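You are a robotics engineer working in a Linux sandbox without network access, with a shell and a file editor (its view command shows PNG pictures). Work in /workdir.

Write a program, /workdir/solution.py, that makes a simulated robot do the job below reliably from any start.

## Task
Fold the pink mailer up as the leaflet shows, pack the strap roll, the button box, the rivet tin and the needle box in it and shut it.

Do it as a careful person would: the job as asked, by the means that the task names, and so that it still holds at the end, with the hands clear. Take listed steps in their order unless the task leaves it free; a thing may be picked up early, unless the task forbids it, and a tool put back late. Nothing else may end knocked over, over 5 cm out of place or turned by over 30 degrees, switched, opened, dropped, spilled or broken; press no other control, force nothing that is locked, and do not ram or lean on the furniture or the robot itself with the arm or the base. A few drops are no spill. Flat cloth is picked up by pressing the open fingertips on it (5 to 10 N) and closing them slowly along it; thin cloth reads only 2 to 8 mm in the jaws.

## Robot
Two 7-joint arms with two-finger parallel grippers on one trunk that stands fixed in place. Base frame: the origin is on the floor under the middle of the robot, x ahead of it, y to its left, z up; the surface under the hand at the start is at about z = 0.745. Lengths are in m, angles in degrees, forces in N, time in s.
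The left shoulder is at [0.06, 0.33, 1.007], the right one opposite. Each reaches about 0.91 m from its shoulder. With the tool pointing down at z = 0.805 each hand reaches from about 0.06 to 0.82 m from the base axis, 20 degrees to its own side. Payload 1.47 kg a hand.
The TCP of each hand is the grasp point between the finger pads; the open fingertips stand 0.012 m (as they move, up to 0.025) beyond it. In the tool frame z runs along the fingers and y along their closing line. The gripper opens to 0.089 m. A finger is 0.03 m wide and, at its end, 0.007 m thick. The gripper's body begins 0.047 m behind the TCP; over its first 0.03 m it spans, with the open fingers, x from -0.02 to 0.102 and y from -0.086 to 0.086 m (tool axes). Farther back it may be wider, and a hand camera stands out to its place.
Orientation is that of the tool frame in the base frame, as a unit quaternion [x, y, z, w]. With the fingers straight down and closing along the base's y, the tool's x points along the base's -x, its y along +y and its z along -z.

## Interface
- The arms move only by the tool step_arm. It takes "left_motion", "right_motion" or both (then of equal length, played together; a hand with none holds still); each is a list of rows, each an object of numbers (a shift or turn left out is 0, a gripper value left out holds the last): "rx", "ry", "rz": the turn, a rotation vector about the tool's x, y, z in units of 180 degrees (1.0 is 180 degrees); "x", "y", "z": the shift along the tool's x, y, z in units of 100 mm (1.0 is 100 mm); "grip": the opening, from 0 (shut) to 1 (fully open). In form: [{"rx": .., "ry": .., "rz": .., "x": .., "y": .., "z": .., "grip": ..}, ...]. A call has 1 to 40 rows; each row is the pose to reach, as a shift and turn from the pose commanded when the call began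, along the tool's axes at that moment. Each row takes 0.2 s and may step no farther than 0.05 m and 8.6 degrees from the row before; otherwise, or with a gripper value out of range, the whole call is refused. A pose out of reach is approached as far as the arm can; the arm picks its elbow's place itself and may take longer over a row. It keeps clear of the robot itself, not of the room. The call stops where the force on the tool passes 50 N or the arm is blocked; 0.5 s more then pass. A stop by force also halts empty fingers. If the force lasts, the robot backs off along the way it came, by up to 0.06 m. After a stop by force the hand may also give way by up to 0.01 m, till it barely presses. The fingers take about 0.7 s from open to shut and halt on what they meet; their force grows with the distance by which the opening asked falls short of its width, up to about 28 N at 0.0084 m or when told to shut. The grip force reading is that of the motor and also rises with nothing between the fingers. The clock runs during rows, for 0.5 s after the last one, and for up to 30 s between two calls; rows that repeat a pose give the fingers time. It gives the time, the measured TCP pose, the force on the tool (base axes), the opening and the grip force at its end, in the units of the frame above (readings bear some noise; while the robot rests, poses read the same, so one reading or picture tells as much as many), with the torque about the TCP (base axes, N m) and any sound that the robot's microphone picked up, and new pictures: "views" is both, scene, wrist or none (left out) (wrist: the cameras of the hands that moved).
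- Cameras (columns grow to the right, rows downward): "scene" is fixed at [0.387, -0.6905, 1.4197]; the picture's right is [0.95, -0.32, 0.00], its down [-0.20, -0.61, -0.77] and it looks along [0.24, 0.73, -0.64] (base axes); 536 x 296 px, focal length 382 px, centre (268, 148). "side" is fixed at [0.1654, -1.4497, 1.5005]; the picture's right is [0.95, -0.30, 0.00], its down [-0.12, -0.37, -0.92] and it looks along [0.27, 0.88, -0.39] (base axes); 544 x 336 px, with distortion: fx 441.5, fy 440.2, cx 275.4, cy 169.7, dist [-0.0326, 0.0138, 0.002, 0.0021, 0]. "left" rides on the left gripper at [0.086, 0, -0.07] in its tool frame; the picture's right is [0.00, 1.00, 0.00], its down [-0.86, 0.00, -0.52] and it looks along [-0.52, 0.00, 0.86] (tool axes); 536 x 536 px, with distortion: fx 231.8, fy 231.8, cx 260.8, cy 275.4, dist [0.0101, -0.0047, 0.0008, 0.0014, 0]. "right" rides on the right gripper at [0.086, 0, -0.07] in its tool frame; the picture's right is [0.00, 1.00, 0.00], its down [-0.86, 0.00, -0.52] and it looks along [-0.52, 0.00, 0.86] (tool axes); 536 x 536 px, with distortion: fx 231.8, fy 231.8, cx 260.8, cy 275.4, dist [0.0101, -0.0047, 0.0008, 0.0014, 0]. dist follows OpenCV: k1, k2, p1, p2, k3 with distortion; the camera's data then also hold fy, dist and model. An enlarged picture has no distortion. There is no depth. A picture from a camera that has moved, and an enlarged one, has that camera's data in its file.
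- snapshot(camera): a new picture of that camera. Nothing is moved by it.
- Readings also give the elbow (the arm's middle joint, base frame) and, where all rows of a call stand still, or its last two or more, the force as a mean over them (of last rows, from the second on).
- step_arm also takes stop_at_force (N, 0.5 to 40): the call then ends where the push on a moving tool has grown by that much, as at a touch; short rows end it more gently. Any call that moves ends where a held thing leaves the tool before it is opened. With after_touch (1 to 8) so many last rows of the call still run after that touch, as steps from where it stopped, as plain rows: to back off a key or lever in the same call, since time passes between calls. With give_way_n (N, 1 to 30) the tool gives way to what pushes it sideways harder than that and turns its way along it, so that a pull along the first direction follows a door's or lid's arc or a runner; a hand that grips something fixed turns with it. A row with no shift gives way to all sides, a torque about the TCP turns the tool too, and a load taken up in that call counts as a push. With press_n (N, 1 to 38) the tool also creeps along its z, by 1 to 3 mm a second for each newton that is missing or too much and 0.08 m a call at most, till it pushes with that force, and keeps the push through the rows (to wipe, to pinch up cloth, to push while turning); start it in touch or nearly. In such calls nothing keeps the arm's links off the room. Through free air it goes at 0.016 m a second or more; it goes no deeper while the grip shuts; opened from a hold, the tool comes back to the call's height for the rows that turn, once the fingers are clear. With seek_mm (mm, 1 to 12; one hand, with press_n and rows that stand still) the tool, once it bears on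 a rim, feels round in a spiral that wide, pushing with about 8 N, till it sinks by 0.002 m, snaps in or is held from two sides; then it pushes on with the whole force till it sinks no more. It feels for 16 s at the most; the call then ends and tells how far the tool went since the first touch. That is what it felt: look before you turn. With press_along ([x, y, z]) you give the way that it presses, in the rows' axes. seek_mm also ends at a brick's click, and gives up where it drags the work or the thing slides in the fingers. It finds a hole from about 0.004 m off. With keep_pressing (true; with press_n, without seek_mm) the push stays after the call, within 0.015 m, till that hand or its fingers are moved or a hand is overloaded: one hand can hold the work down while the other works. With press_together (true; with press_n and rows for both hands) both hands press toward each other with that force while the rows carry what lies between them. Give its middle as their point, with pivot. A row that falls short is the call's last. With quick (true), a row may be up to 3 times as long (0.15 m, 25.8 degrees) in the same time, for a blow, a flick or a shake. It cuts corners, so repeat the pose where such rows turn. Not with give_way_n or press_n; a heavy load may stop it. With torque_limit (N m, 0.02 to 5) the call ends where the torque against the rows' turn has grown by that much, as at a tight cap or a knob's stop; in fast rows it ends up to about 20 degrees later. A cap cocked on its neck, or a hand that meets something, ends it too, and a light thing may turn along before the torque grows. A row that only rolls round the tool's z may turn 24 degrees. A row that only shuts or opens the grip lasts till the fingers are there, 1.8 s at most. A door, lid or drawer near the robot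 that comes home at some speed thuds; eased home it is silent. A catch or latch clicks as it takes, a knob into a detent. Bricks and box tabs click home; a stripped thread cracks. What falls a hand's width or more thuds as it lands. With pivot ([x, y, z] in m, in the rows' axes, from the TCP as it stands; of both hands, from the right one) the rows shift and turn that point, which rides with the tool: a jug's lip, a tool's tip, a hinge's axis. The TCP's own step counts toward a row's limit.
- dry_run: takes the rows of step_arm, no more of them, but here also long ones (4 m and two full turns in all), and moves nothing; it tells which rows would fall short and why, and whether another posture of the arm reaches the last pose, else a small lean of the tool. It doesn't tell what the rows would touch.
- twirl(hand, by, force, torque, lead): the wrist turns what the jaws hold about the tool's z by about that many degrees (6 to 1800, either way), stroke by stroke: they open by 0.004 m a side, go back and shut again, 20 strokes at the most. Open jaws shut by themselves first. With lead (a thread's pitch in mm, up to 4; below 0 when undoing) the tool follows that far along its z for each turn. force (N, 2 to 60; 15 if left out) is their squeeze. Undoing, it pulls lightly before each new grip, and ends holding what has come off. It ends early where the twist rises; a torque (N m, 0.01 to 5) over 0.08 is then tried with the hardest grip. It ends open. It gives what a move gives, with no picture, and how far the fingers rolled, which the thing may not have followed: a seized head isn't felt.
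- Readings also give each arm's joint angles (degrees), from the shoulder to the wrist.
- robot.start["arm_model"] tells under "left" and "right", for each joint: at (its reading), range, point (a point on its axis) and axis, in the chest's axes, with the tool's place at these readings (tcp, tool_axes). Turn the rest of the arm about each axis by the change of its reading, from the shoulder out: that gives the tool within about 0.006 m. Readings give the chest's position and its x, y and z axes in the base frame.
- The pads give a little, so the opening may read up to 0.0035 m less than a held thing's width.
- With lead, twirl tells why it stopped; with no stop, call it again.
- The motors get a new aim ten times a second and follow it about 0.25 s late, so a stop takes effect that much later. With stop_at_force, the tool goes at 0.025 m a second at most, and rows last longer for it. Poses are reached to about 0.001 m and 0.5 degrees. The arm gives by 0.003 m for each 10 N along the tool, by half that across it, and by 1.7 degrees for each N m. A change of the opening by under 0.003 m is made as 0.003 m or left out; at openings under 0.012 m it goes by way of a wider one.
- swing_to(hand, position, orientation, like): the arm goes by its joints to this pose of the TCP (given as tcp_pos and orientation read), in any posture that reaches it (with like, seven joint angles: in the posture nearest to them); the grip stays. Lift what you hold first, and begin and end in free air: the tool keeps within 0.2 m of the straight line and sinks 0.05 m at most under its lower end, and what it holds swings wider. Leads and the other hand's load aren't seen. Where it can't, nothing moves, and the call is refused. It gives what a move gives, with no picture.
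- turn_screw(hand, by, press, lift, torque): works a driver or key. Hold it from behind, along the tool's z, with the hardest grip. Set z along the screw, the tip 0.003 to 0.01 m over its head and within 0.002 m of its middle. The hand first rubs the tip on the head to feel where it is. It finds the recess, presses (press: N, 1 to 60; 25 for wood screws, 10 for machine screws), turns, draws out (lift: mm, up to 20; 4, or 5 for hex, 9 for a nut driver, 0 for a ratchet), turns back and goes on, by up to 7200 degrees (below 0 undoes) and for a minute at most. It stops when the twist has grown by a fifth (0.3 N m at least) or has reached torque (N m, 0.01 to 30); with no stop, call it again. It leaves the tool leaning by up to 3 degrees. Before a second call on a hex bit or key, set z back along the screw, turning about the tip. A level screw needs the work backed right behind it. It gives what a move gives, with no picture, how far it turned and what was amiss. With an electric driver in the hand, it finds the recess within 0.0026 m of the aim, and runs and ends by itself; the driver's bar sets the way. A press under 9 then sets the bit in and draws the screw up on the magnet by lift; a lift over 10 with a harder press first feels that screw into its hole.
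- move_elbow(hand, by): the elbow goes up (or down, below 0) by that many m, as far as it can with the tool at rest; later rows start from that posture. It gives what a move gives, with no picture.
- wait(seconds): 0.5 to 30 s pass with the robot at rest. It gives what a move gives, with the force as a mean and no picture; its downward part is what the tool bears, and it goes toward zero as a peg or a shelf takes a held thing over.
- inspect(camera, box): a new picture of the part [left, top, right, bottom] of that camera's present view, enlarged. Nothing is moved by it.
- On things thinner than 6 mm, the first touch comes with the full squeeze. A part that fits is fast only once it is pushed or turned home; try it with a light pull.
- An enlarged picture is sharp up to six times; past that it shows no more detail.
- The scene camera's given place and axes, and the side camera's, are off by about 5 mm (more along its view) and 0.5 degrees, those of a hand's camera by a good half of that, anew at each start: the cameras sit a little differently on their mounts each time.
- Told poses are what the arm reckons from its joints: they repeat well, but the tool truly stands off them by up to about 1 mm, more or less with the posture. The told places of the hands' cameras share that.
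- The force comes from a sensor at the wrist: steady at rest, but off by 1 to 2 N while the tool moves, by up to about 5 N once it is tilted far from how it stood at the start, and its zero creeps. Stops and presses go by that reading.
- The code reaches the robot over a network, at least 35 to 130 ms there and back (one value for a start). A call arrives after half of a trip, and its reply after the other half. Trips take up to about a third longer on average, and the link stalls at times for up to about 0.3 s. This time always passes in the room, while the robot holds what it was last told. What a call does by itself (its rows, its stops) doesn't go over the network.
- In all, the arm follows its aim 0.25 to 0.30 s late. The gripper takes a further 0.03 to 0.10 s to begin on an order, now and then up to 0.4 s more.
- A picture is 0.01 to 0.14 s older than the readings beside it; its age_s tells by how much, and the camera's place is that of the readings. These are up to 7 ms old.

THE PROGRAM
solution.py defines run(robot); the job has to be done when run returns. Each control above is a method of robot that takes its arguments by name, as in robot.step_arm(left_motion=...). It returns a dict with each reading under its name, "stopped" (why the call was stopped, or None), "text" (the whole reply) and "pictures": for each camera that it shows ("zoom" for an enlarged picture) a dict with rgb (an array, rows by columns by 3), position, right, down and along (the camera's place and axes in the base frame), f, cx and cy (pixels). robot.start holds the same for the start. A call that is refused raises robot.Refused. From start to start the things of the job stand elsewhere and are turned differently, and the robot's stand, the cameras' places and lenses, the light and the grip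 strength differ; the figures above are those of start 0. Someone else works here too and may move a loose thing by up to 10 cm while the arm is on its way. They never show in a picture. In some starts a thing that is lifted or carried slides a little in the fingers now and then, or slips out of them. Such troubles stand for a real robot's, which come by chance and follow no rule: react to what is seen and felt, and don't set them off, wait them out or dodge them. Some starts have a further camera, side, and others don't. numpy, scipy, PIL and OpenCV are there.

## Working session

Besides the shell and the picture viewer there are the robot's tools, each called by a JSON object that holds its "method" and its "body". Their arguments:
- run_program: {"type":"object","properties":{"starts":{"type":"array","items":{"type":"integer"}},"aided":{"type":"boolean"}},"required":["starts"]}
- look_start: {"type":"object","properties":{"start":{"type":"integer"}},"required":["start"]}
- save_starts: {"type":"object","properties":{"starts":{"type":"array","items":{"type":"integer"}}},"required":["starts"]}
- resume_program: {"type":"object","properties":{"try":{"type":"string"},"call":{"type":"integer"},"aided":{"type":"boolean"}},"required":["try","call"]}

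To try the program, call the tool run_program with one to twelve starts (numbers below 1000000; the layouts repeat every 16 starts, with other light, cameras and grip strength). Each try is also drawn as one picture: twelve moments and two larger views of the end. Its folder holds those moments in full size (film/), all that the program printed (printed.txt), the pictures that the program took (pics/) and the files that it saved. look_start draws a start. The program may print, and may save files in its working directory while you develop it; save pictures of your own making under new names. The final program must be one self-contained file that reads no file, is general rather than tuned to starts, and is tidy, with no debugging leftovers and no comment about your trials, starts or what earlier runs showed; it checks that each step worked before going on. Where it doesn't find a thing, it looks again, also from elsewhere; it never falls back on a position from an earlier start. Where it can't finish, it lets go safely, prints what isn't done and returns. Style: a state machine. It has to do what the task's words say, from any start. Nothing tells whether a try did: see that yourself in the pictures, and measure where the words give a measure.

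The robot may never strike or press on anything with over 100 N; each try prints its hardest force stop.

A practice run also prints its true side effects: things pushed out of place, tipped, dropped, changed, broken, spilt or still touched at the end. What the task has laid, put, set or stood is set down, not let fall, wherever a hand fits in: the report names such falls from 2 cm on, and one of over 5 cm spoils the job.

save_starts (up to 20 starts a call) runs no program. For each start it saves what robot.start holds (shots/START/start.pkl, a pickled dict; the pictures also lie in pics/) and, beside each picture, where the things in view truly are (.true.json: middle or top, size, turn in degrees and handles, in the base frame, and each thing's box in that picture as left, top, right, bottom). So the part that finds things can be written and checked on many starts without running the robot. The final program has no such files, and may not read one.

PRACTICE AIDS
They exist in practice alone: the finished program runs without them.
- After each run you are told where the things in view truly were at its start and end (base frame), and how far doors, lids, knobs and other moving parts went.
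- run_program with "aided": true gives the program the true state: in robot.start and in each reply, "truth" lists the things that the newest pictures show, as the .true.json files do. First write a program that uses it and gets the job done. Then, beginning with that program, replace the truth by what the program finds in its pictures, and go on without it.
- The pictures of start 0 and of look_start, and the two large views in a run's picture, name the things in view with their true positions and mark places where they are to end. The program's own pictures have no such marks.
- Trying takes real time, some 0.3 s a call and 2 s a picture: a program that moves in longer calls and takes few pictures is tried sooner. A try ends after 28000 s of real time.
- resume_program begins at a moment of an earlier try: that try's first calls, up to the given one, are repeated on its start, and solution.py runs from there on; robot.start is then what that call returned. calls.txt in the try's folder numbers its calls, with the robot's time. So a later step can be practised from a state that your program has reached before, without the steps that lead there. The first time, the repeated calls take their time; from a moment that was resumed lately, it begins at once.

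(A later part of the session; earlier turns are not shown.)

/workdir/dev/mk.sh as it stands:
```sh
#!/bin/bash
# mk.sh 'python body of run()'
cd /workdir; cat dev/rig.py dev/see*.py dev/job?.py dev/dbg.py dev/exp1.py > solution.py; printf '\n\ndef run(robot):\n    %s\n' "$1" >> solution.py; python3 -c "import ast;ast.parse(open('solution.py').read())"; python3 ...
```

```bash
cd /workdir; cat dev/job1.py
```

```text
# ---------------------------------------------------------------- hand poses
# All are written for the left hand; s is +1 for it and -1 for the right, e is -1 at the front wall and +1 at the back.

WALLS = {-1: "front", 1: "back"}


def leaning(lean=0, tilt=0, roll=0):
    """Fingers down, with the wrist leant outwards and tilted towards the robot, after a roll of the camera inwards."""
    return turn("y", -tilt) @ turn("x", -lean) @ turn("z", roll) @ DOWN


def floor_presser(box, s, z):
    return box.pose(s, [42, -5, z + 1.4], leaning(12, roll=180), 0)


def wall_lifter(box, s, wall, gap=0, rise=0):
    """The near pad of the open jaws against the front wall's edge."""
    v, lean, width = (np.interp(wall, [45, 88], ends) for ends in ([28, 45], [0, 25], [76, 30]))
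    return box.pose(s, [-61.5 - 62.5 * cos(wall) - CARD / 2 * sin(wall) - gap, v, 62.5 * sin(wall) + rise], leaning(lean, 3.5, 90), width, 1)


def wall_grip(box, s, wall=92, width=0, reach=35):
    """Jaws from above on the front wall."""
    return box.pose(s, [-61.5 - reach * cos(wall), 45, CARD / 2 + reach * sin(wall)], leaning(25, 90 - wall, 90), width)


def ear_grip(box, s, wall, ear, width=0, under=True):
    """Jaws slantwise on the corner of the back wall's ear; when open, the lower pad lies against it."""
    up_wall, off_wall = np.array([cos(wall), 0, sin(wall)]), np.array([-sin(wall), 0, cos(wall)])
    outward = np.array([0, 1.0, 0])
    along, normal = cos(ear) * outward + sin(ear) * off_wall, cos(ear) * off_wall - sin(ear) * outward
    z = -(cos(35) * along + sin(35) * up_wall)
    R = np.column_stack([np.cross(normal, z), normal, z])
    offset = max(width - CARD, 0) / 2 if under else 0
    return box.pose(s, np.array([61.5, 95, CARD / 2]) + 34 * (up_wall + along) + offset * normal, R, width)


def wall_fold(box, s, start, end):
    """Poses that swing the back wall by its ear, which is bent so that the hand stays clear of table and card."""
    return [ear_grip(box, s, a, np.interp(a, [0, 30, 90, 145], [50, 35, 10, -22])) for a in span(start, end, 6)]


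def ear_pusher(box, s, e, wall, ear, gap=0):
    """Shut fingers, reaching in from the side under the lid's wing, against the outside of an ear."""
    R = turn("z", np.interp(ear, [40, 150], [0, 30 if e > 0 else 0])) @ leaning(58, 0, 180)
    normal, along = np.array([e * cos(ear), sin(ear), 0]), np.array([-e * sin(ear), cos(ear), 0])
    off = np.abs(normal @ R[:, :2]) @ [15, 7] + CARD / 2 + gap
    hinge = np.array([e * (62.5 + 27 * cos(wall)), 95, 27])
    return box.pose(s, hinge + np.interp(ear, [0, 90, 168], [32, 36, 38 if e > 0 else 31]) * along + off * normal, R, 0)


def side_chain(outer, top, reach):
    """Place (v, z) that far along the inner wall, with both upper creases bent by top."""
    way = lambda a: np.array([cos(a), sin(a)])
    return np.array([98, CARD / 2]) + 63 * way(outer) + 7 * way(outer + top) + reach * way(outer + 2 * top)


def side_finger(box, s, v, z, lean, width):
    """The inner pad's end at (v, z), near the front wall; the higher it works, the more it tilts its camera off the lid."""
    tilt = np.interp(v, [140, 190], [12, 0])
    return box.pose(s, [-31, v, z + 15 * sin(tilt)], leaning(lean, tilt, 180), width, 1)


def side_scoop(box, s, edge, lean, depth, width=0):
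    """The back of the inner finger under the side flap's edge, with its tip that much beyond it."""
    v, z = edge - depth * np.array([sin(lean), cos(lean)]) + (7 + depth / 8) * np.array([cos(lean), -sin(lean)])
    return side_finger(box, s, v, z, lean, width)


def side_roller(box, s, outer, top, reach, lean, width=None):
    """The inner fingertip on the outside of the inner wall."""
    heading = outer + 2 * top
    v, z = side_chain(outer, top, reach) + CARD / 2 * np.array([sin(heading), -cos(heading)])
    v += np.interp(heading, [120, 180, 240], [7, 4, 0])
    return side_finger(box, s, v, z, lean, width or 104 - v)


# ---------------------------------------------------------------- the job

class Job:
    """Each state is a method that returns the name of the next one, or raises Trouble."""

    def __init__(self, robot):
        self.robot, self.rig = robot, Rig(robot)
        self.model, self.tables = {}, {}
        self.loose = []             # creases whose angles are fitted at every look
        self.goal = None
        self.holder, self.held, self.worker = None, None, 1

    @property
    def box(self):
        return Frame(self.model["x"], self.model["y"], self.model["yaw"])

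    # ---- looking

    def view(self, s, reply=None):
        hand = HANDS[s]
        picture = (reply or self.robot.snapshot(camera=hand))["pictures"][hand]
        self.last = picture  # dbg
        other = arm_balls(self.rig.measured(-s), 1000 * self.rig.read(-s, "elbow"))
        view = View(hand, picture, self.rig.measured(s), self.tables.get(hand), other).mount(self.model)
        self.tables[hand] = view.table
        return view

    def look(self, *sides):
        """Brings the model up to date; searches about if the mailer is not where it was."""
        views, place = [self.view(s) for s in sides], ["x", "y", "yaw"]
        model = fit(views, fit(views, self.model, place, (8, 4)), place + self.loose, (6, 4, 3, 2, 1.5))
        if mismatch(views, model) > .1:
            guesses = [{**self.model, "x": self.model["x"] + dx, "y": self.model["y"] + dy} for dx in (-70, 0, 70) for dy in (-70, 0, 70)]
            guesses = [fit(views, guess, place, (24, 24, 16, 16, 8, 8)) for guess in guesses]
            model = min(guesses + [model], key=lambda guess: mismatch(views, guess))
            model = fit(views, model, place + self.loose, (6, 4, 3, 2, 1.5))
        self.seen(views, model)  # dbg
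        if mismatch(views, model) > .25:
            raise Trouble("the mailer does not look as it should")
        self.model = model
        return views

    def loosen(self, angles):
        self.model.update(angles)
        self.loose += [name for name in angles if name not in self.loose]

    def fix(self, angles):
        self.model.update(angles)
        self.loose = [name for name in self.loose if name not in angles]

    # ---- small skills

    def hover(self, s, u=-20, v=200, z=150, width=0, roll=20):
        return self.box.pose(s, [u, v, z], leaning(roll=roll), width)

    def lookout(self, s):
        return self.hover(s, -55, 175, 135, 40, 165)

    def aside(self, s):
        return self.box.pose(s, [-20, 215, 110], leaning(45, 0, 180), 0)

    def press_floor(self, s):
        """One hand presses the floor down with shut fingers, and draws it towards the robot so that a push from there won't shift it."""
        rig, wanted = self.rig, self.box.R @ [5.5, 0, 27]
        if not rig.go(s, floor_presser(self.box, s, -4), step=3, stop_at_force=3):
            raise Trouble("the floor was not felt")
        for give in (.5, .4, .4, .4):
            missing = wanted - rig.force(s)
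            if np.linalg.norm(missing) > 1.5:
                rig.go(s, rig.aim[s].shifted(-give * missing - .2 * missing[2] * self.box.R[:, 0]), step=3)

    def hold(self, s, lookout=None):
        """One hand pinches the front wall from above, while the other watches from its lookout."""
        rig, lookout = self.rig, lookout or self.lookout(-s)
        if self.holder == s:
            rig.travel({-s: [lookout] * 2})
        else:
            self.release()
            above = wall_grip(self.box, s, 88, 40, 110)
            rig.travel({s: [self.hover(s, -70, 180, 140, 40, 90), above, above], -s: [lookout]})
            self.look(-s)
            wall = self.model["front"]
            rig.go(s, wall_grip(self.box, s, wall, 40, 85), wall_grip(self.box, s, wall, 40))
            self.pinch_front(s, wall)
        self.look(-s)

    def pinch_front(self, s, wall):
        rig = self.rig
        rig.go(s, *[wall_grip(self.box, s, wall, width) for width in (22, 12, 0, 0)])
        self.say("pinch %.1f" % rig.measured(s).width)  # dbg
        if not 1.5 < rig.measured(s).width < 5.5:
            raise Trouble("the front wall is not between the pads")
        self.holder, self.held = s, self.box
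        rig.go(s, wall_grip(self.held, s))
        self.model["front"] = 92

    def release(self):
        s, self.holder = self.holder, None
        if s:
            self.rig.go(s, *[wall_grip(self.held, s, 82, width) for width in (0, 34, 34)], wall_grip(self.held, s, 82, 34, 110))
            self.model["front"] = 78

    # ---- states

    def survey(self):
        views = [self.view(s, self.robot.start if self.rig.reply is self.robot.start else None) for s in HANDS]
        found = find_blank(views)
        if not found:
            self.rig.travel({s: [Frame(460, 0, 0).pose(s, [0, 160, 300], DOWN, JAW)] for s in HANDS})
            raise Trouble("the flat mailer is not in sight")
        self.model = fit(views, found, ["x", "y", "yaw"], (8, 4, 4))
        square = Frame(self.model["x"], self.model["y"], 0)
        self.rig.travel({s: [square.pose(s, [25, 150, 200], leaning(roll=15), JAW)] * 2 for s in HANDS})
        near = self.look(*HANDS)
        views += near
        self.model = calibrate(views if mismatch(views, self.model) < .06 else near, self.model)
        self.seen(near, self.model)  # dbg
        views = [view.mount(self.model) for view in views]
        edge = find_table_edge(views)
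        self.goal = work_place(self.model, edge, find_tray_rims(views, edge))
        print("   goal", self.goal.origin, edge)  # dbg
        self.worker = 1 if self.goal.origin[1] > 45 else -1
        return "front_wall"

    def front_wall(self):
        """Raises the front wall while the other hand holds the floor down, and takes it in the jaws."""
        rig, s = self.rig, -self.worker
        rig.travel({-s: [self.hover(-s, 45, 170, 170, 0, a) for a in (60, 120)] + [floor_presser(self.box, -s, 110)] * 2,
                    s: [self.hover(s, -100, 110, 130, 76, 70)]})
        self.loosen({"front": self.model.get("front", 0)})
        self.look(s)
        rig.move({s: [wall_lifter(self.box, s, 0, 8, rise) for rise in (70, 30, 6)], -s: [floor_presser(self.box, -s, z) for z in (80, 40, 9)]})
        touched = rig.go(s, wall_lifter(self.box, s, 0, 8, -3), step=2, stop_at_force=2)
        level = rig.aim[s].p[2] - wall_lifter(self.box, s, 0).p[2] + (.2 if touched else 2)
        if level > 2.4:
            raise Trouble("the finger did not reach the table beside the front wall")
        self.press_floor(-s)
        for _ in range(4):
            self.lift_edge(s, level)
            self.look(s)
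            if self.model["front"] > 14:
                break
            rig.go(s, *[wall_lifter(self.box, s, 0, 8, rise) for rise in (30, 6, level)])
        else:
            raise Trouble("the front wall keeps slipping off the finger")
        box, wall = self.box, self.model["front"]
        depth = lambda a: np.interp(a, [wall, wall + 15, 88], [min(16, 62.5 * sin(wall) - 3), 16, 26])
        rig.go(s, wall_lifter(box, s, wall, 9, 25), wall_lifter(box, s, wall, 9, -depth(wall)), wall_lifter(box, s, wall, 0, -depth(wall)),
               *[wall_lifter(box, s, a, 0, -depth(a)) for a in span(wall, 88, 6)])
        self.say("88")  # dbg
        self.pinch_front(s, 88)
        rig.go(-s, rig.aim[-s].shifted(12 * UP), rig.aim[-s].shifted(90 * UP - 60 * s * box.R[:, 1]))
        self.look(-s)
        return "place"

    def lift_edge(self, s, level):
        """Presses a pad on the cut edge of the front wall and carries that edge up by friction, so that the crease begins to set."""
        rig, box, wall = self.rig, self.box, 0
        inward, sideways = box.R[:, 0], box.R[:, 1]
        rig.press(s, inward, 11.5, [wall_lifter(box, s, 0, gap, level) for gap in (4, *[2] * 8)])
        self.say("edge " + str(((rig.aim[s].p - wall_lifter(box, s, 0).p) @ box.R).round(1)) + str((rig.force(s) @ box.R).round(1)))  # dbg
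        if -rig.force(s) @ inward < 5:
            raise Trouble("the front wall's edge was not felt")
        for angles in ([1, 3, 5, 7.5, 10], [12.5, 15, 17.5, 20, 23, 26], [30, 34, 38, 42, 46, 50]):
            if np.linalg.norm(rig.force(s)) > 3:
                drift = .5 * (rig.force(s) @ sideways) * sideways
                offset = rig.aim[s].p + drift - wall_lifter(box, s, wall).p
                middle, wall = (wall + angles[-1]) / 2, angles[-1]
                rig.press(s, cos(middle) * inward - sin(middle) * UP, 11.5, [wall_lifter(box, s, a).shifted(offset) for a in angles])
        rig.go(s, rig.aim[s].shifted(-45 * inward), self.hover(s, -100, 70, 110, 76, 90))
        self.model["front"] = 15

    def place(self):
        """Draws the blank by its front wall to where it is to be folded, and bends that wall far past upright."""
        rig, s = self.rig, -self.worker
        self.hold(s, self.hover(-s, 40, 200, 150, 0, 170))
        rig.move({s: [wall_grip(self.goal, s)], -s: [self.goal.pose(-s, [40, 230, 150], leaning(roll=170), 40)]}, step=20, swing=5)
        self.held = self.goal
        self.model.update(x=self.goal.origin[0], y=self.goal.origin[1], yaw=self.goal.yaw)
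        rig.go(s, *[wall_grip(self.held, s, a) for a in span(92, 132, 6)], slack=12)
        self.say("over " + str(rig.read(s, "joint angles")))  # dbg
        rig.wait(4)
        rig.go(s, *[wall_grip(self.held, s, a) for a in span(132, 92, 8)])
        return "back_wall"

    def back_wall(self):
        """Takes a back ear in the jaws and folds the wall far past upright by it."""
        rig, s = self.rig, self.worker
        self.hold(-s, self.hover(s, 40, 170, 120, 40, 160))
        box, outward = self.box, self.box.R @ [0, s, 0]
        fork = ear_grip(box, s, 0, 50, 56)
        rig.move({s: [fork.shifted(55 * outward + 40 * UP), fork.shifted(52 * outward - 11 * UP)], -s: [wall_grip(self.held, -s, 55).shifted(38 * UP)]})
        self.say("hoisted",1)  # dbg
        rig.go(s, fork.shifted(14 * outward - 11 * UP), step=12)
        rig.move({s: [fork.shifted(5 * outward - 3 * UP), fork], -s: [wall_grip(self.held, -s, 64).shifted(18 * UP), wall_grip(self.held, -s)]}, step=8, swing=5)
        self.say("fork")  # dbg
        rig.go(s, *[ear_grip(box, s, 0, 50, width) for width in (43, 30, 20, 13, 0, 0)])
        self.say("pinch %.1f" % rig.measured(s).width)  # dbg
        if not 1.5 < rig.measured(s).width < 5.5:
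            raise Trouble("the ear is not between the pads")
        rig.go(s, *wall_fold(box, s, 0, 60))
        self.say("60 " + str(rig.read(s, "joint angles")))  # dbg
        self.release()
        rig.travel({-s: [self.hover(-s, -60, 260, 150, 40, 90), self.hover(-s, -55, 270, 150, 40, 165)]})
        rig.go(s, *wall_fold(box, s, 60, 147), slack=12)
        self.say("over " + str(rig.read(s, "joint angles")))  # dbg
        rig.wait(25)
        upright = [ear_grip(box, s, a, np.interp(a, [88, 116, 145], [0, -2, -22])) for a in span(147, 92, 7)]
        rig.go(s, *upright, ear_grip(box, s, 92, 0, 30, under=False))
        rig.go(s, rig.aim[s].shifted(-70 * rig.aim[s].R[:, 2]))
        self.loosen({"back": 88, "lid": 0, **{f"{hand} {wall} ear": 0 for hand in HANDS.values() for wall in WALLS.values()}})
        self.say("off")  # dbg
        rig.travel({s: [rig.aim[s].shifted(50 * outward + 10 * UP), self.hover(s, -55, 250, 150, 40, 165), self.lookout(s)], -s: [self.lookout(-s)]})
        self.look(*HANDS)
        if self.model["back"] < 60:
            raise Trouble("the back wall is not up")
        return "ears"

    def turn_ear(self, s, e):
        box, rig, wall = self.box, self.rig, self.model[WALLS[e]]
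        name = f"{HANDS[s]} {WALLS[e]} ear"
        begin = min(self.model[name], 70)
        outward, ready = box.R @ [0, s, 0], ear_pusher(box, s, e, wall, begin, 14)
        aside = ready.shifted(48 * outward + 25 * UP)
        rig.travel({s: [aside]})
        rig.go(s, ready, *[ear_pusher(box, s, e, wall, a) for a in span(begin, 168, 14)])
        self.say("ear over")  # dbg
        rig.wait(1)
        rig.go(s, *[ear_pusher(box, s, e, wall, a) for a in span(168, 90, 20)], ear_pusher(box, s, e, wall, 90, 70).shifted(25 * UP))
        self.model[name] = 90

    def ears(self):
        for s in (self.worker, -self.worker):
            self.hold(-s)
            self.rig.travel({s: [self.aside(s)]})
            for e in (1, -1):
                self.turn_ear(s, e)
            self.rig.travel({s: [self.aside(s), self.lookout(s)]})
            self.look(s, -s)
            if min(self.model[f"{HANDS[s]} {wall} ear"] for wall in WALLS.values()) < 70:
                raise Trouble("an ear is not turned in")
        return "sides"

    def roll_side(self, s):
        rig, box, hand = self.rig, self.box, HANDS[s]
        edge, hoisted = np.array([228, 36]), wall_grip(self.held, -s).shifted(47 * UP)
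        rig.move({s: [side_scoop(box, s, edge + [8, 50], 35, 0), side_scoop(box, s, edge + [22, -22], 35, 0)], -s: [hoisted]})
        self.say("hoisted",1)  # dbg
        rig.go(s, side_scoop(box, s, edge, 35, 28), step=12)
        self.say("under")  # dbg
        under = lambda a: side_chain(a, 7, 60) + CARD / 2 * np.array([sin(a + 14), -cos(a + 14)])
        scoop = [side_scoop(box, s, under(a), np.interp(a, [20, 60], [35, 22]), 26, np.interp(a, [25, 60], [0, 52])) for a in span(8, 58, 5)]
        rig.move({s: scoop, -s: [hoisted.shifted(-47 * t * UP) for t in span(0, 1, .2)]})
        self.say("58")  # dbg
        rig.go(s, *[side_roller(box, s, a, 8, 36, 20, 52) for a in (66, 74, 82, 90)], step=15)
        rig.go(s, *[side_roller(box, s, 90, t, 36, 20, 52) for t in (16, 23, 30)], step=15)
        self.say("t30")  # dbg
        rig.go(s, *[side_roller(box, s, 90, t, 36, 18, 52) for t in (37, 45)], step=15, views="wrist")
        self.say("t45")  # dbg
        for t, lean in ((53, 13), (61, 8), (69, 3), (77, 0), (84, 0)):
            rig.go(s, side_roller(box, s, 90, t, 35, lean), step=5, views="wrist" if t == 69 else "none")
            self.say("t%d w %.1f" % (t, rig.measured(s).width))  # dbg
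        rig.go(s, *[side_finger(box, s, 91.5, 26, 0, 6)] * 2)
        self.say("squeeze w %.1f" % rig.measured(s).width)  # dbg
        self.fix({hand + " outer": 90, hand + " top": 90, hand + " inner": 90, hand + " front ear": 90, hand + " back ear": 90})
        rig.go(s, side_finger(box, s, 76, 26, 0, 40), side_finger(box, s, 78, 100, 0, 40), self.lookout(s))
        self.say("open")  # dbg

    def sides(self):
        for s in (-self.worker, self.worker):
            self.hold(-s)
            self.roll_side(s)
            self.look(s, -s)
        self.release()
        return "pack"
```

```bash
cd /workdir; cat dev/see.py; cat dev/dbg.py; cat dev/res.py
```

```text
# ---------------------------------------------------------------- the mailer's shape

def rectangle(u0, u1, v0, v1):
    return [(u0, v0), (u1, v0), (u1, v1), (u0, v1)]


def mailer_panels():
    """name: (parent, point on the crease, direction away from it, outline), all in the flat blank."""
    notch = [(-124 + 10 * sin(a), -10 * cos(a)) for a in range(0, 181, 30)]
    tuck = [(244.3, 81.5), (282, 81.5), (291, 78), (296, 72), (298.5, 63)]
    panels = {"floor": (None, (0, 0), (1, 0), rectangle(-61.5, 61.5, -98, 98)),
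              "front": ("floor", (-61.5, 0), (-1, 0), [(-61.5, -95), (-124, -95), *notch, (-124, 95), (-61.5, 95)]),
              "back": ("floor", (61.5, 0), (1, 0), rectangle(61.5, 124.5, -95, 95)),
              "lid": ("back", (124.5, 0), (1, 0), rectangle(124.5, 244.3, -87, 87)),
              "tuck": ("lid", (244.3, 0), (1, 0), tuck + [(u, -v) for u, v in tuck[::-1]])}
    ear = [(64, 95), (122, 95), (119.5, 127.5), (106.5, 151.3), (64, 151.3)]
    wing = [(125, 87), (127, 96), (133, 107), (155, 127), (177, 140), (217, 140), (235, 87)]
    tabs = [(55.5, 228), (41, 228), (40, 230.3), (22, 230.3), (21, 228)]
    inner = [(-58, 168), (58, 168), *tabs, *[(-u, v) for u, v in tabs[::-1]]]
    for s, side in HANDS.items():
        for name, parent, v, outline in (("front ear", "front", 95, [(-u, v) for u, v in ear]), ("back ear", "back", 95, ear),
                                         ("outer", "floor", 98, rectangle(-63, 63, 98, 161)),
                                         ("top", side + " outer", 161, rectangle(-58, 58, 161, 168)),
                                         ("inner", side + " top", 168, inner), ("wing", "lid", 87, wing)):
            panels[f"{side} {name}"] = (parent, (0, s * v), (0, s), [(a, s * b) for a, b in outline])
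    return panels


PANELS = mailer_panels()


def placements(model):
    """Rotation and shift that take each panel from the flat blank to the base frame."""
    box = Frame(model["x"], model["y"], model["yaw"])
    placed = {"floor": (box.R, box.origin)}
    for name, (parent, (u, v), (du, dv), _) in list(PANELS.items())[1:]:
        fold = turn("y", -du * model.get(name, 0)) if du else turn("x", dv * model.get(name, 0))
        crease = np.array([u, v, CARD / 2])
        R, shift = placed[parent]
        placed[name] = (R @ fold, shift + R @ (crease - fold @ crease))
    return placed


def lifted(outline, z):
    return np.column_stack([outline, np.full(len(outline), z)])


def cut_edges(name):
    """Indices of the outline's edges that are cut, not creased."""
    outline = np.array(PANELS[name][3], float)
    creases = [(np.array(at), np.array(way)) for other, (parent, at, way, _) in PANELS.items() if parent and name in (other, parent)]
    return [i for i in range(len(outline)) if not any(np.abs((outline[[i - 1, i]] - at) @ way).max() < .1 for at, way in creases)]


SLOTS = [lifted(rectangle(e * 19.5, e * 43.5, s * 89.7, s * 92.7), 1.5) for e in (1, -1) for s in (1, -1)]
CUTS = {name: cut_edges(name) for name in PANELS}


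# ---------------------------------------------------------------- pictures

MOUNT = ("pitch", "pan", "roll", "right", "down", "along", "bleed")     # a hand camera's errors; bleed is of edges, in pixels
OPEN_TIP = np.array([14.1, 49.6, 12.3])                         # what the camera sees as the end of an open finger
BALL = np.array([(cos(a) * cos(b), sin(a) * cos(b), sin(b)) for a in range(0, 360, 30) for b in range(-90, 91, 30)])


def arm_balls(tool, elbow):
    """Balls that cover a hand and its forearm."""
    spots = [((0, s * (tool.width / 2 + 3), z), 16) for s in (1, -1) for z in (12, -4)]
    spots += [((0, s * y, z), r) for s in (1, -1) for y, z, r in ((12 + tool.width / 2, -30, 22), (25 + tool.width / 4, -60, 32), (25, -100, 45))]
    spots += [((88, 0, -80), 26), ((55, 0, -105), 26), ((0, 0, -150), 55), ((0, 0, -200), 58)]
    wrist = tool.p - 260 * tool.R[:, 2]
    return [(tool.p + tool.R @ at, r) for at, r in spots] + [(wrist + t * (elbow - wrist), 65) for t in np.linspace(0, 1, 8)]


class View:
    """An undistorted hand-camera picture with its colours told relative to the table's."""

    def __init__(self, hand, picture, tool, table=None, other=None):
        self.hand, self.tool = hand, tool
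        self.K = np.array([[picture["f"], 0, picture["cx"] - .5], [0, picture.get("fy", picture["f"]), picture["cy"] - .5], [0, 0, 1]])
        self.rgb = cv2.undistort(np.ascontiguousarray(picture["rgb"]), self.K, np.array(picture.get("dist", np.zeros(5)), float))
        self.told = 1000 * np.array(picture["position"], float), np.column_stack([picture["right"], picture["down"], picture["along"]])
        self.mount({})
        logs = np.log(cv2.GaussianBlur(self.rgb.astype(np.float32), (0, 0), .7) + 6)
        colour = np.dstack([logs[..., 0] - logs[..., 1], logs[..., 2] - logs[..., 1], logs[..., 1]]).astype(np.float32)
        self.table = self.table_colour(colour) if table is None else table
        self.red, self.blue, self.light = np.moveaxis(colour - self.table, 2, 0)
        self.pink = ramp(self.red + self.blue, .26, .46) * ramp(self.red, .14, .22) * ramp(self.blue, .02, .08) * (self.light > -1.9)
        disc = cv2.getStructuringElement(cv2.MORPH_ELLIPSE, (5, 5))
        light = np.ascontiguousarray(self.light)
        striped = cv2.morphologyEx(light, cv2.MORPH_CLOSE, disc) - cv2.morphologyEx(light, cv2.MORPH_OPEN, disc)
        self.pink *= 1 - ramp(striped, .12, .3)
        self.clear = self.unhidden(other)

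    @staticmethod
    def table_colour(colour):
        """The table is the large, bright, greenest part of the picture."""
        pixels = cv2.blur(colour, (7, 7))[:420:3, ::3].reshape(-1, 3)
        pixels = pixels[pixels[:, 2] > np.percentile(pixels[:, 2], 90) - .6]
        magenta = pixels[:, 0] + pixels[:, 1]
        return np.median(pixels[magenta < np.percentile(magenta, 8) + .06], axis=0)

    def unhidden(self, other):
        """The part of the picture that this hand and the other arm, given as balls, leave free."""
        hidden = np.zeros(self.pink.shape, np.uint8)
        half, tip = self.tool.width / 2, tip_length(self.tool.width)
        for s in (1, -1):
            for block in ([(0, 0), (8, 0), (0, 42), (16, 42)], [(-14, 40), (18, 36), (-25, 62), (55, 60)]):
                corners = np.array([(x, s * (half + y), tip - back) for y, back in block for x in (-16, 16)])
                cv2.fillConvexPoly(hidden, cv2.convexHull(self.project(self.tool.p + corners @ self.tool.R.T).astype(np.int32)), 1)
        for centre, radius in other or ():
            if (centre - self.place) @ self.axes[:, 2] > radius / 2:
                ball = centre + radius * BALL
                cv2.fillConvexPoly(hidden, cv2.convexHull(np.clip(self.project(ball), -3e3, 3e3).astype(np.int32)), 1)
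        hidden = cv2.dilate(hidden, np.ones((17, 17), np.uint8))
        hidden[410:], hidden[:3], hidden[:, :3], hidden[:, -3:] = 1, 1, 1, 1
        return 1 - hidden.astype(np.float32)

    def mount(self, model):
        offsets = np.array([model.get(f"{self.hand} {name}", 0) for name in MOUNT])
        place, axes = self.told
        self.place, self.axes = place + axes @ offsets[3:6], axes @ turn("xyz", offsets[:3])
        return self

    def project(self, points):
        seen = (points - self.place) @ self.axes
        return (seen / np.maximum(seen[..., 2:], 8)) @ self.K[:2].T

    def on_plane(self, pixels, z):
        rays = np.column_stack([pixels, np.ones(len(pixels))]) @ np.linalg.inv(self.K).T @ self.axes.T
        return self.place + rays * ((z - self.place[2]) / rays[:, 2:])

    def fingertips(self):
        """Pairs of a fingertip's place and the pixel where it shows, for fully open fingers."""
        found = []
        for s in (1, -1) if self.tool.width > JAW - 1 else ():
            tip = self.tool.p + self.tool.R @ (OPEN_TIP * [1, s, 1])
            left, top = np.round(self.project(tip)).astype(int) - 24
            patch = np.exp(self.light[top:top + 48, left:left + 48])
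            ground = np.percentile(patch[:8], 10)
            dark = 1 - ramp(patch, .35 * ground, .85 * ground)
            rows = np.flatnonzero((dark > .5).sum(axis=1) > 5)
            if ground > .55 and len(rows) and 8 < rows[0] < 38:
                end = dark[rows[0] - 4:rows[0] + 4]
                column = end[5:].sum(axis=0) @ np.arange(48) / end[5:].sum()
                row = rows[0] + 3.5 - end[:, int(column) - 2:int(column) + 4].sum(axis=0).mean()
                found.append((tip, np.array([left + column, top + row])))
        return found

    def draw(self, model):
        """Where the picture would be pink: on the card's faces, but not on its cut edges."""
        self.mount(model)
        canvas = np.zeros((2 * len(self.rgb),) * 2, np.uint8)
        fixed = lambda points: np.round((self.project(points) * 2 + .5) * 16).astype(np.int32)
        layers = []
        for name, (R, shift) in placements(model).items():
            faces = [lifted(PANELS[name][3], z) @ R.T + shift for z in (0, CARD)]
            middle = faces[0].mean(axis=0)
            if (self.place - middle) @ R[:, 2] < 0:
                faces.reverse()
            layers.append((middle[2] > TABLE + 6, -np.linalg.norm(self.place - middle), name, faces))
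        for raised, _, name, (far, near) in sorted(layers, key=lambda layer: layer[:2]):
            near, far = fixed(near), fixed(far)
            for i in CUTS[name] if raised else ():
                cv2.fillConvexPoly(canvas, np.array([near[i - 1], near[i], far[i], far[i - 1]]), 0, shift=4)
            cv2.fillPoly(canvas, [near], 255, shift=4)
            if name == "floor":
                cv2.fillPoly(canvas, [fixed(Frame(model["x"], model["y"], model["yaw"]).point(slot)) for slot in SLOTS], 60, shift=4)
        drawn = cv2.resize(canvas, None, fx=.5, fy=.5, interpolation=cv2.INTER_AREA).astype(np.float32) / 255
        rim = cv2.morphologyEx(drawn, cv2.MORPH_GRADIENT, cv2.getStructuringElement(cv2.MORPH_CROSS, (3, 3)))
        return drawn + rim * model.get(self.hand + " bleed", 0) / 2


def ramp(x, low, high):
    return np.clip((x - low) / (high - low), 0, 1)


def misfit(views, model, blur):
    shrink, parts = max(1, int(blur / 1.5)), []
    for view in views:
        gap = cv2.resize((view.draw(model) - view.pink) * view.clear, None, fx=1 / shrink, fy=1 / shrink, interpolation=cv2.INTER_AREA)
        parts.append(cv2.GaussianBlur(gap, (0, 0), blur / shrink).ravel() * shrink)
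    return np.concatenate(parts)


def fit(views, model, names, blurs=(8, 8, 4, 4, 2, 2, 1.2, 1.2), also=lambda model: []):
    """Adjusts the named values of the model till its drawing matches the pictures."""
    model = dict(model)
    for blur in blurs:
        errors = lambda changes: np.concatenate([misfit(views, {**model, **changes}, blur), also({**model, **changes})])
        steps = np.array([.12 if name.split()[-1] in ("yaw", *MOUNT[:3]) else .4 for name in names]) * blur
        slopes = np.array([errors({name: model.get(name, 0) + step}) - errors({name: model.get(name, 0) - step})
                           for name, step in zip(names, steps)]) / 2
        used = np.abs(slopes).max(axis=0) > 1e-3
        slopes, now = slopes[:, used], errors({})[used]
        change = np.linalg.solve(slopes @ slopes.T + .1 * np.eye(len(names)), -slopes @ now)
        for name, amount in zip(names, change * steps * min(1, 6 / (np.abs(change).max() + 1e-6))):
            model[name] = model.get(name, 0) + amount
    return model


def calibrate(views, model):
    """Finds the flat blank and, from its perspective and the fingertips, how the cameras really sit."""
    names = [f"{hand} {name}" for hand in sorted({view.hand for view in views}) for name in MOUNT]
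    spread = np.resize([.3, .3, .3, 2, 2, 2, 1], len(names))
    tips = [(view, *tip) for view in views for tip in view.mount({}).fingertips()]

    def also(trial):
        return np.concatenate([[trial.get(name, 0) for name in names] / spread] +
                              [2 * (view.mount(trial).project(place) - pixel) for view, place, pixel in tips])
    return fit(views, model, ["x", "y", "yaw"] + names, (4, 3, 2, 2, 1.5, 1.5), also)


def mismatch(views, model):
    """The share of the drawn mailer that the pictures don't bear out, and the reverse."""
    drawn = [view.draw(model) * view.clear for view in views]
    wrong = sum(cv2.erode(np.abs(d - view.pink * view.clear), np.ones((3, 3))).sum() for d, view in zip(drawn, views))
    return wrong / (sum(d.sum() for d in drawn) + 1)


# ---------------------------------------------------------------- the table from above

CELL = 3.0
GRID = np.dstack(np.meshgrid(np.arange(120, 960, CELL), np.arange(-750, 750, CELL), indexing="ij"))


def from_above(views, layer, z=TABLE + CARD):
    """Map of a picture layer on a level plane, and of where that plane is seen."""
    total, seen = 0, 0
    for view in views:
        pixels = view.project(np.dstack([GRID, np.full(GRID.shape[:2], z)])).astype(np.float32)
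        total = total + cv2.remap((layer(view) * view.clear).astype(np.float32), pixels, None, cv2.INTER_LINEAR)
        seen = seen + cv2.remap(view.clear, pixels, None, cv2.INTER_LINEAR)
    return total / np.maximum(seen, 1e-3), seen > .5


def find_blank(views):
    """Rough place of the flat blank, or None."""
    pink, seen = from_above(views, lambda view: view.pink)
    votes, best = np.where(seen, 2 * pink - 1, 0).astype(np.float32), (0.45, None)
    for yaw in range(-66, 67, 6):
        stencil = np.zeros((221, 221), np.float32)
        for *_, outline in PANELS.values():
            corners = np.array(outline) @ turn("z", yaw)[:2, :2].T / CELL + 110
            cv2.fillPoly(stencil, [np.round(corners[:, ::-1]).astype(np.int32)], 1)
        score = cv2.filter2D(votes, -1, stencil / stencil.sum(), borderType=cv2.BORDER_CONSTANT)
        if score.max() > best[0]:
            x, y = GRID[np.unravel_index(score.argmax(), score.shape)]
            best = (score.max(), {"x": x, "y": y, "yaw": yaw})
    return best[1]


def find_table_edge(views):
    green, _ = from_above(views, lambda view: (np.abs(view.red) < .09) & (np.abs(view.blue) < .09) & (view.light > -.6), TABLE)
    green = cv2.morphologyEx((green > .5).astype(np.uint8), cv2.MORPH_OPEN, np.ones((5, 5), np.uint8))
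    columns = green.any(axis=0) & (np.abs(GRID[0, :, 1]) < 450)
    return np.percentile(GRID[green.argmax(axis=0), 0, 0][columns], 20)


def find_tray_rims(views, edge):
    rim, _ = from_above(views, lambda view: (view.red - view.blue > .3) & (view.red > .1) & (view.light > -.8), TABLE + 10)
    count, labels, stats, _ = cv2.connectedComponentsWithStats(((rim > .45) & (GRID[..., 0] > edge + 15)).astype(np.uint8))
    return GRID[(labels > 0) & (stats[labels, cv2.CC_STAT_AREA] > 15)]


def work_place(model, edge, rims):
    """Where to fold: square to the robot, within easy reach, with room for a finger beside both flaps."""
    x = min(edge + 215, 495)
    ends = np.array([(u, s * v, 0) for s in (1, -1) for u, v in ((-58, 230), (-30, 230), (0, 230), (30, 230), (58, 230), (120, 150), (200, 141))])

    def room(y, t):
        at = Frame(*((1 - t) * np.array([model["x"], model["y"], model["yaw"]]) + t * np.array([x, y, 0])))
        return np.linalg.norm(at.point(ends)[:, None, :2] - rims, axis=2).min(initial=99)

    def merit(y):
        return min(room(y, 1) - 12, min(room(y, t) for t in (.2, .4, .6, .8)), 25) - .04 * abs(y)
    return Frame(x, max(model["y"] + np.arange(-60, 61, 3), key=merit), 0)


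# ---- debugging
def _T(r):
    return {t['name'].replace('pink mailer','').strip():t for t in r.get('truth',[])}
def _ab(n): return ''.join(w[0] for w in n.replace(' wall','').replace('wall ','').replace('lid wing','wing').replace(' flap','').split())
def _say(self,tag='',z=0):
    r=self.rig.reply; t=_T(r)
    s=' '.join(_ab(n)+'=%.0f'%x['now'] for n,x in sorted(t.items()) if 'now' in x and abs(x['now'])>1.5)
    b=t.get('')
    if z: s+=' Z '+' '.join(_ab(n)+'=%.0f'%(1000*x['centre'][2]-746.5) for n,x in sorted(t.items()) if 'now' in x and _ab(n) in('lbe','rbe','li','ri','t','b'))
    f=lambda k:' '.join('%.1f'%x for x in r[k+'_contact_force'])
    print('%.0f'%r['time'],tag,'|',s,'|',b and '%.0f %.0f %.0f y%.0f t%.0f'%(*(1000*np.array(b['centre'])),b['yaw']+90,b['tilt']) or '','| L',f('left'),'R',f('right'),self.rig.heard); self.rig.heard=''
def _seen(self,views,m):
    self.say('SEEN %.1f %.1f y%.1f %s mis %.2f'%(m['x'],m['y'],m['yaw'],' '.join(_ab(n)+'=%.0f'%m[n] for n in sorted(self.loose)),mismatch(views,m)))
    import pickle
    self.count=getattr(self,'count',0)+1
    for v in views:
        im=v.rgb[...,::-1].copy(); cs,_=cv2.findContours((v.draw(m)>.5).astype(np.uint8),cv2.RETR_LIST,cv2.CHAIN_APPROX_NONE); cv2.drawContours(im,cs,-1,(0,255,0),1)
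        cv2.imwrite('fit%02d_%s.jpg'%(self.count,v.hand),(im*(.7+.3*v.clear[...,None])).astype(np.uint8))
Job.say=_say; Job.seen=_seen
_view=Job.view
def _view2(self,s,reply=None):
    if reply is None:
        reply=self.robot.snapshot(camera=HANDS[s])
        if 'truth' in reply: self.rig.reply={**self.rig.reply,'truth':reply['truth']}
    return _view(self,s,reply)
Job.view=_view2
_ARM={'left': {'at': [71.76, -25.66, -42.3, 123.94, -17.4, 76.39, -143.34], 'range': [[-175.0, 175.0], [-116.0, 118.0], [-175.0, 175.0], [-3.0, 181.0], [-175.0, 175.0], [-95.0, 178.0], [-175.0, 175.0]], 'point': [[0.06, 0.33, 0.0], [0.06, 0.33, 0.0], [0.0203, 0.4505, 0.2641], [0.0648, 0.4283, 0.2809], [0.3596, 0.2378, 0.2713], [0.3596, 0.2378, 0.2713], [0.4204, 0.1925, 0.1742]], 'axis': [[0.0, 0.0, -1.0], [0.9498, 0.313, 0.0], [0.1355, -0.4112, -0.9014], [0.5125, 0.8077, -0.2914], [-0.7791, 0.5801, 0.2376], [0.5971, 0.8022, -0.0009], [0.0024, -0.0006, 1.0]], 'slides': [False, False, False, False, False, False, False], 'tcp': [0.42, 0.1926, 0.0244], 'tool_axes': [[-1.0, 0.0, 0.0024], [0.0, 1.0, 0.0006], [-0.0024, 0.0006, -1.0]]}, 'right': {'at': [83.4, -16.67, -49.47, 112.56, -12.84, 78.74, -142.3], 'range': [[-175.0, 175.0], [-116.0, 118.0], [-175.0, 175.0], [-3.0, 181.0], [-175.0, 175.0], [-95.0, 178.0], [-175.0, 175.0]], 'point': [[0.06, -0.33, 0.0], [0.06, -0.33, 0.0], [0.0503, -0.4135, 0.2807], [0.0937, -0.3856, 0.2905], [0.3817, -0.1848, 0.2976], [0.3817, -0.1848, 0.2976], [0.4418, -0.1383, 0.2006]], 'axis': [[0.0, 0.0, 1.0], [-0.9934, 0.1149, 0.0], [-0.033, -0.2849, 0.958], [-0.5619, 0.798, 0.218], [0.7759, 0.5998, -0.1955], [-0.6116, 0.7912, 0.0], [-0.0002, -0.0001, -1.0]], 'slides': [False, False, False, False, False, False, False], 'tcp': [0.4418, -0.1383, 0.0508], 'tool_axes': [[-1.0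, 0.0, 0.0002], [0.0, 1.0, -0.0001], [-0.0002, -0.0001, -1.0]]}}
def _plain(x):
    if isinstance(x,Frame): return ('Frame',*map(float,x.origin[:2]),float(x.yaw))
    if isinstance(x,Pose): return ('Pose',x.p.tolist(),x.R.tolist(),x.width)
    if isinstance(x,np.ndarray): return ('arr',x.round(3).tolist())
    if isinstance(x,dict): return {k:_plain(v) for k,v in x.items()}
    if isinstance(x,list): return [_plain(v) for v in x]
    if isinstance(x,(float,np.floating)): return round(float(x),3)
    return x
def _rich(x):
    if isinstance(x,tuple) and x and x[0]=='Frame': return Frame(*x[1:])
    if isinstance(x,tuple) and x and x[0]=='Pose': return Pose(x[1],np.array(x[2]),x[3])
    if isinstance(x,tuple) and x and x[0]=='arr': return np.array(x[1],np.float32)
    if isinstance(x,dict): return {k:_rich(v) for k,v in x.items()}
    if isinstance(x,list): return [_rich(v) for v in x]
    return x
def _dump(job,state):
    d={k:_plain(v) for k,v in vars(job).items() if k not in('robot','rig','last','count')}
    open('state_%s.txt'%state,'w').write(repr(dict(d,aim=_plain(job.rig.aim),time=job.rig.reply['time'])))
Job.mark=_dump
def make(robot,init=None):
    robot.start.setdefault('arm_model',_ARM)
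    job=Job(robot)
    if init:
        init=_rich(init); init.pop('time',0); job.rig.aim=init.pop('aim',job.rig.aim)
        for k,v in init.items(): setattr(job,k,v)
    return job
def drive(robot,state='survey',until='done',init=None):
    job=make(robot,init)
    try:
        while state not in(until,'done'):
            print('==',state,'%.1f'%job.rig.reply['time'])
            _dump(job,state)
            state=getattr(job,state)()
        _dump(job,state)
    except Trouble as e:
        print('TROUBLE',e); job.say()
        for c in('left','right','scene'): robot.snapshot(camera=c)
    return job
# res.py RUN MARK [STATE] [UNTIL] : builds solution.py to resume from a dumped state; prints the call number
import sys,subprocess,glob
run=glob.glob('/workdir/runs/%s*'%sys.argv[1])[0]; mark=sys.argv[2]
state=sys.argv[3] if len(sys.argv)>3 else mark; until=sys.argv[4] if len(sys.argv)>4 else 'done'
d=open(f'{run}/state_{mark}.txt').read(); t=eval(d)['time']
calls=[l.split() for l in open(run+'/calls.txt') if l.strip() and l.split()[0].isdigit()]
n=[int(c[0]) for c in calls if float(c[1])<=t+.06 and c[3] not in('snapshot','inspect')][-1]
subprocess.run(['/workdir/dev/mk.sh',f'drive(robot,{state!r},{until!r},{d})'])
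print(run.split('/')[-1],'call',n)
```

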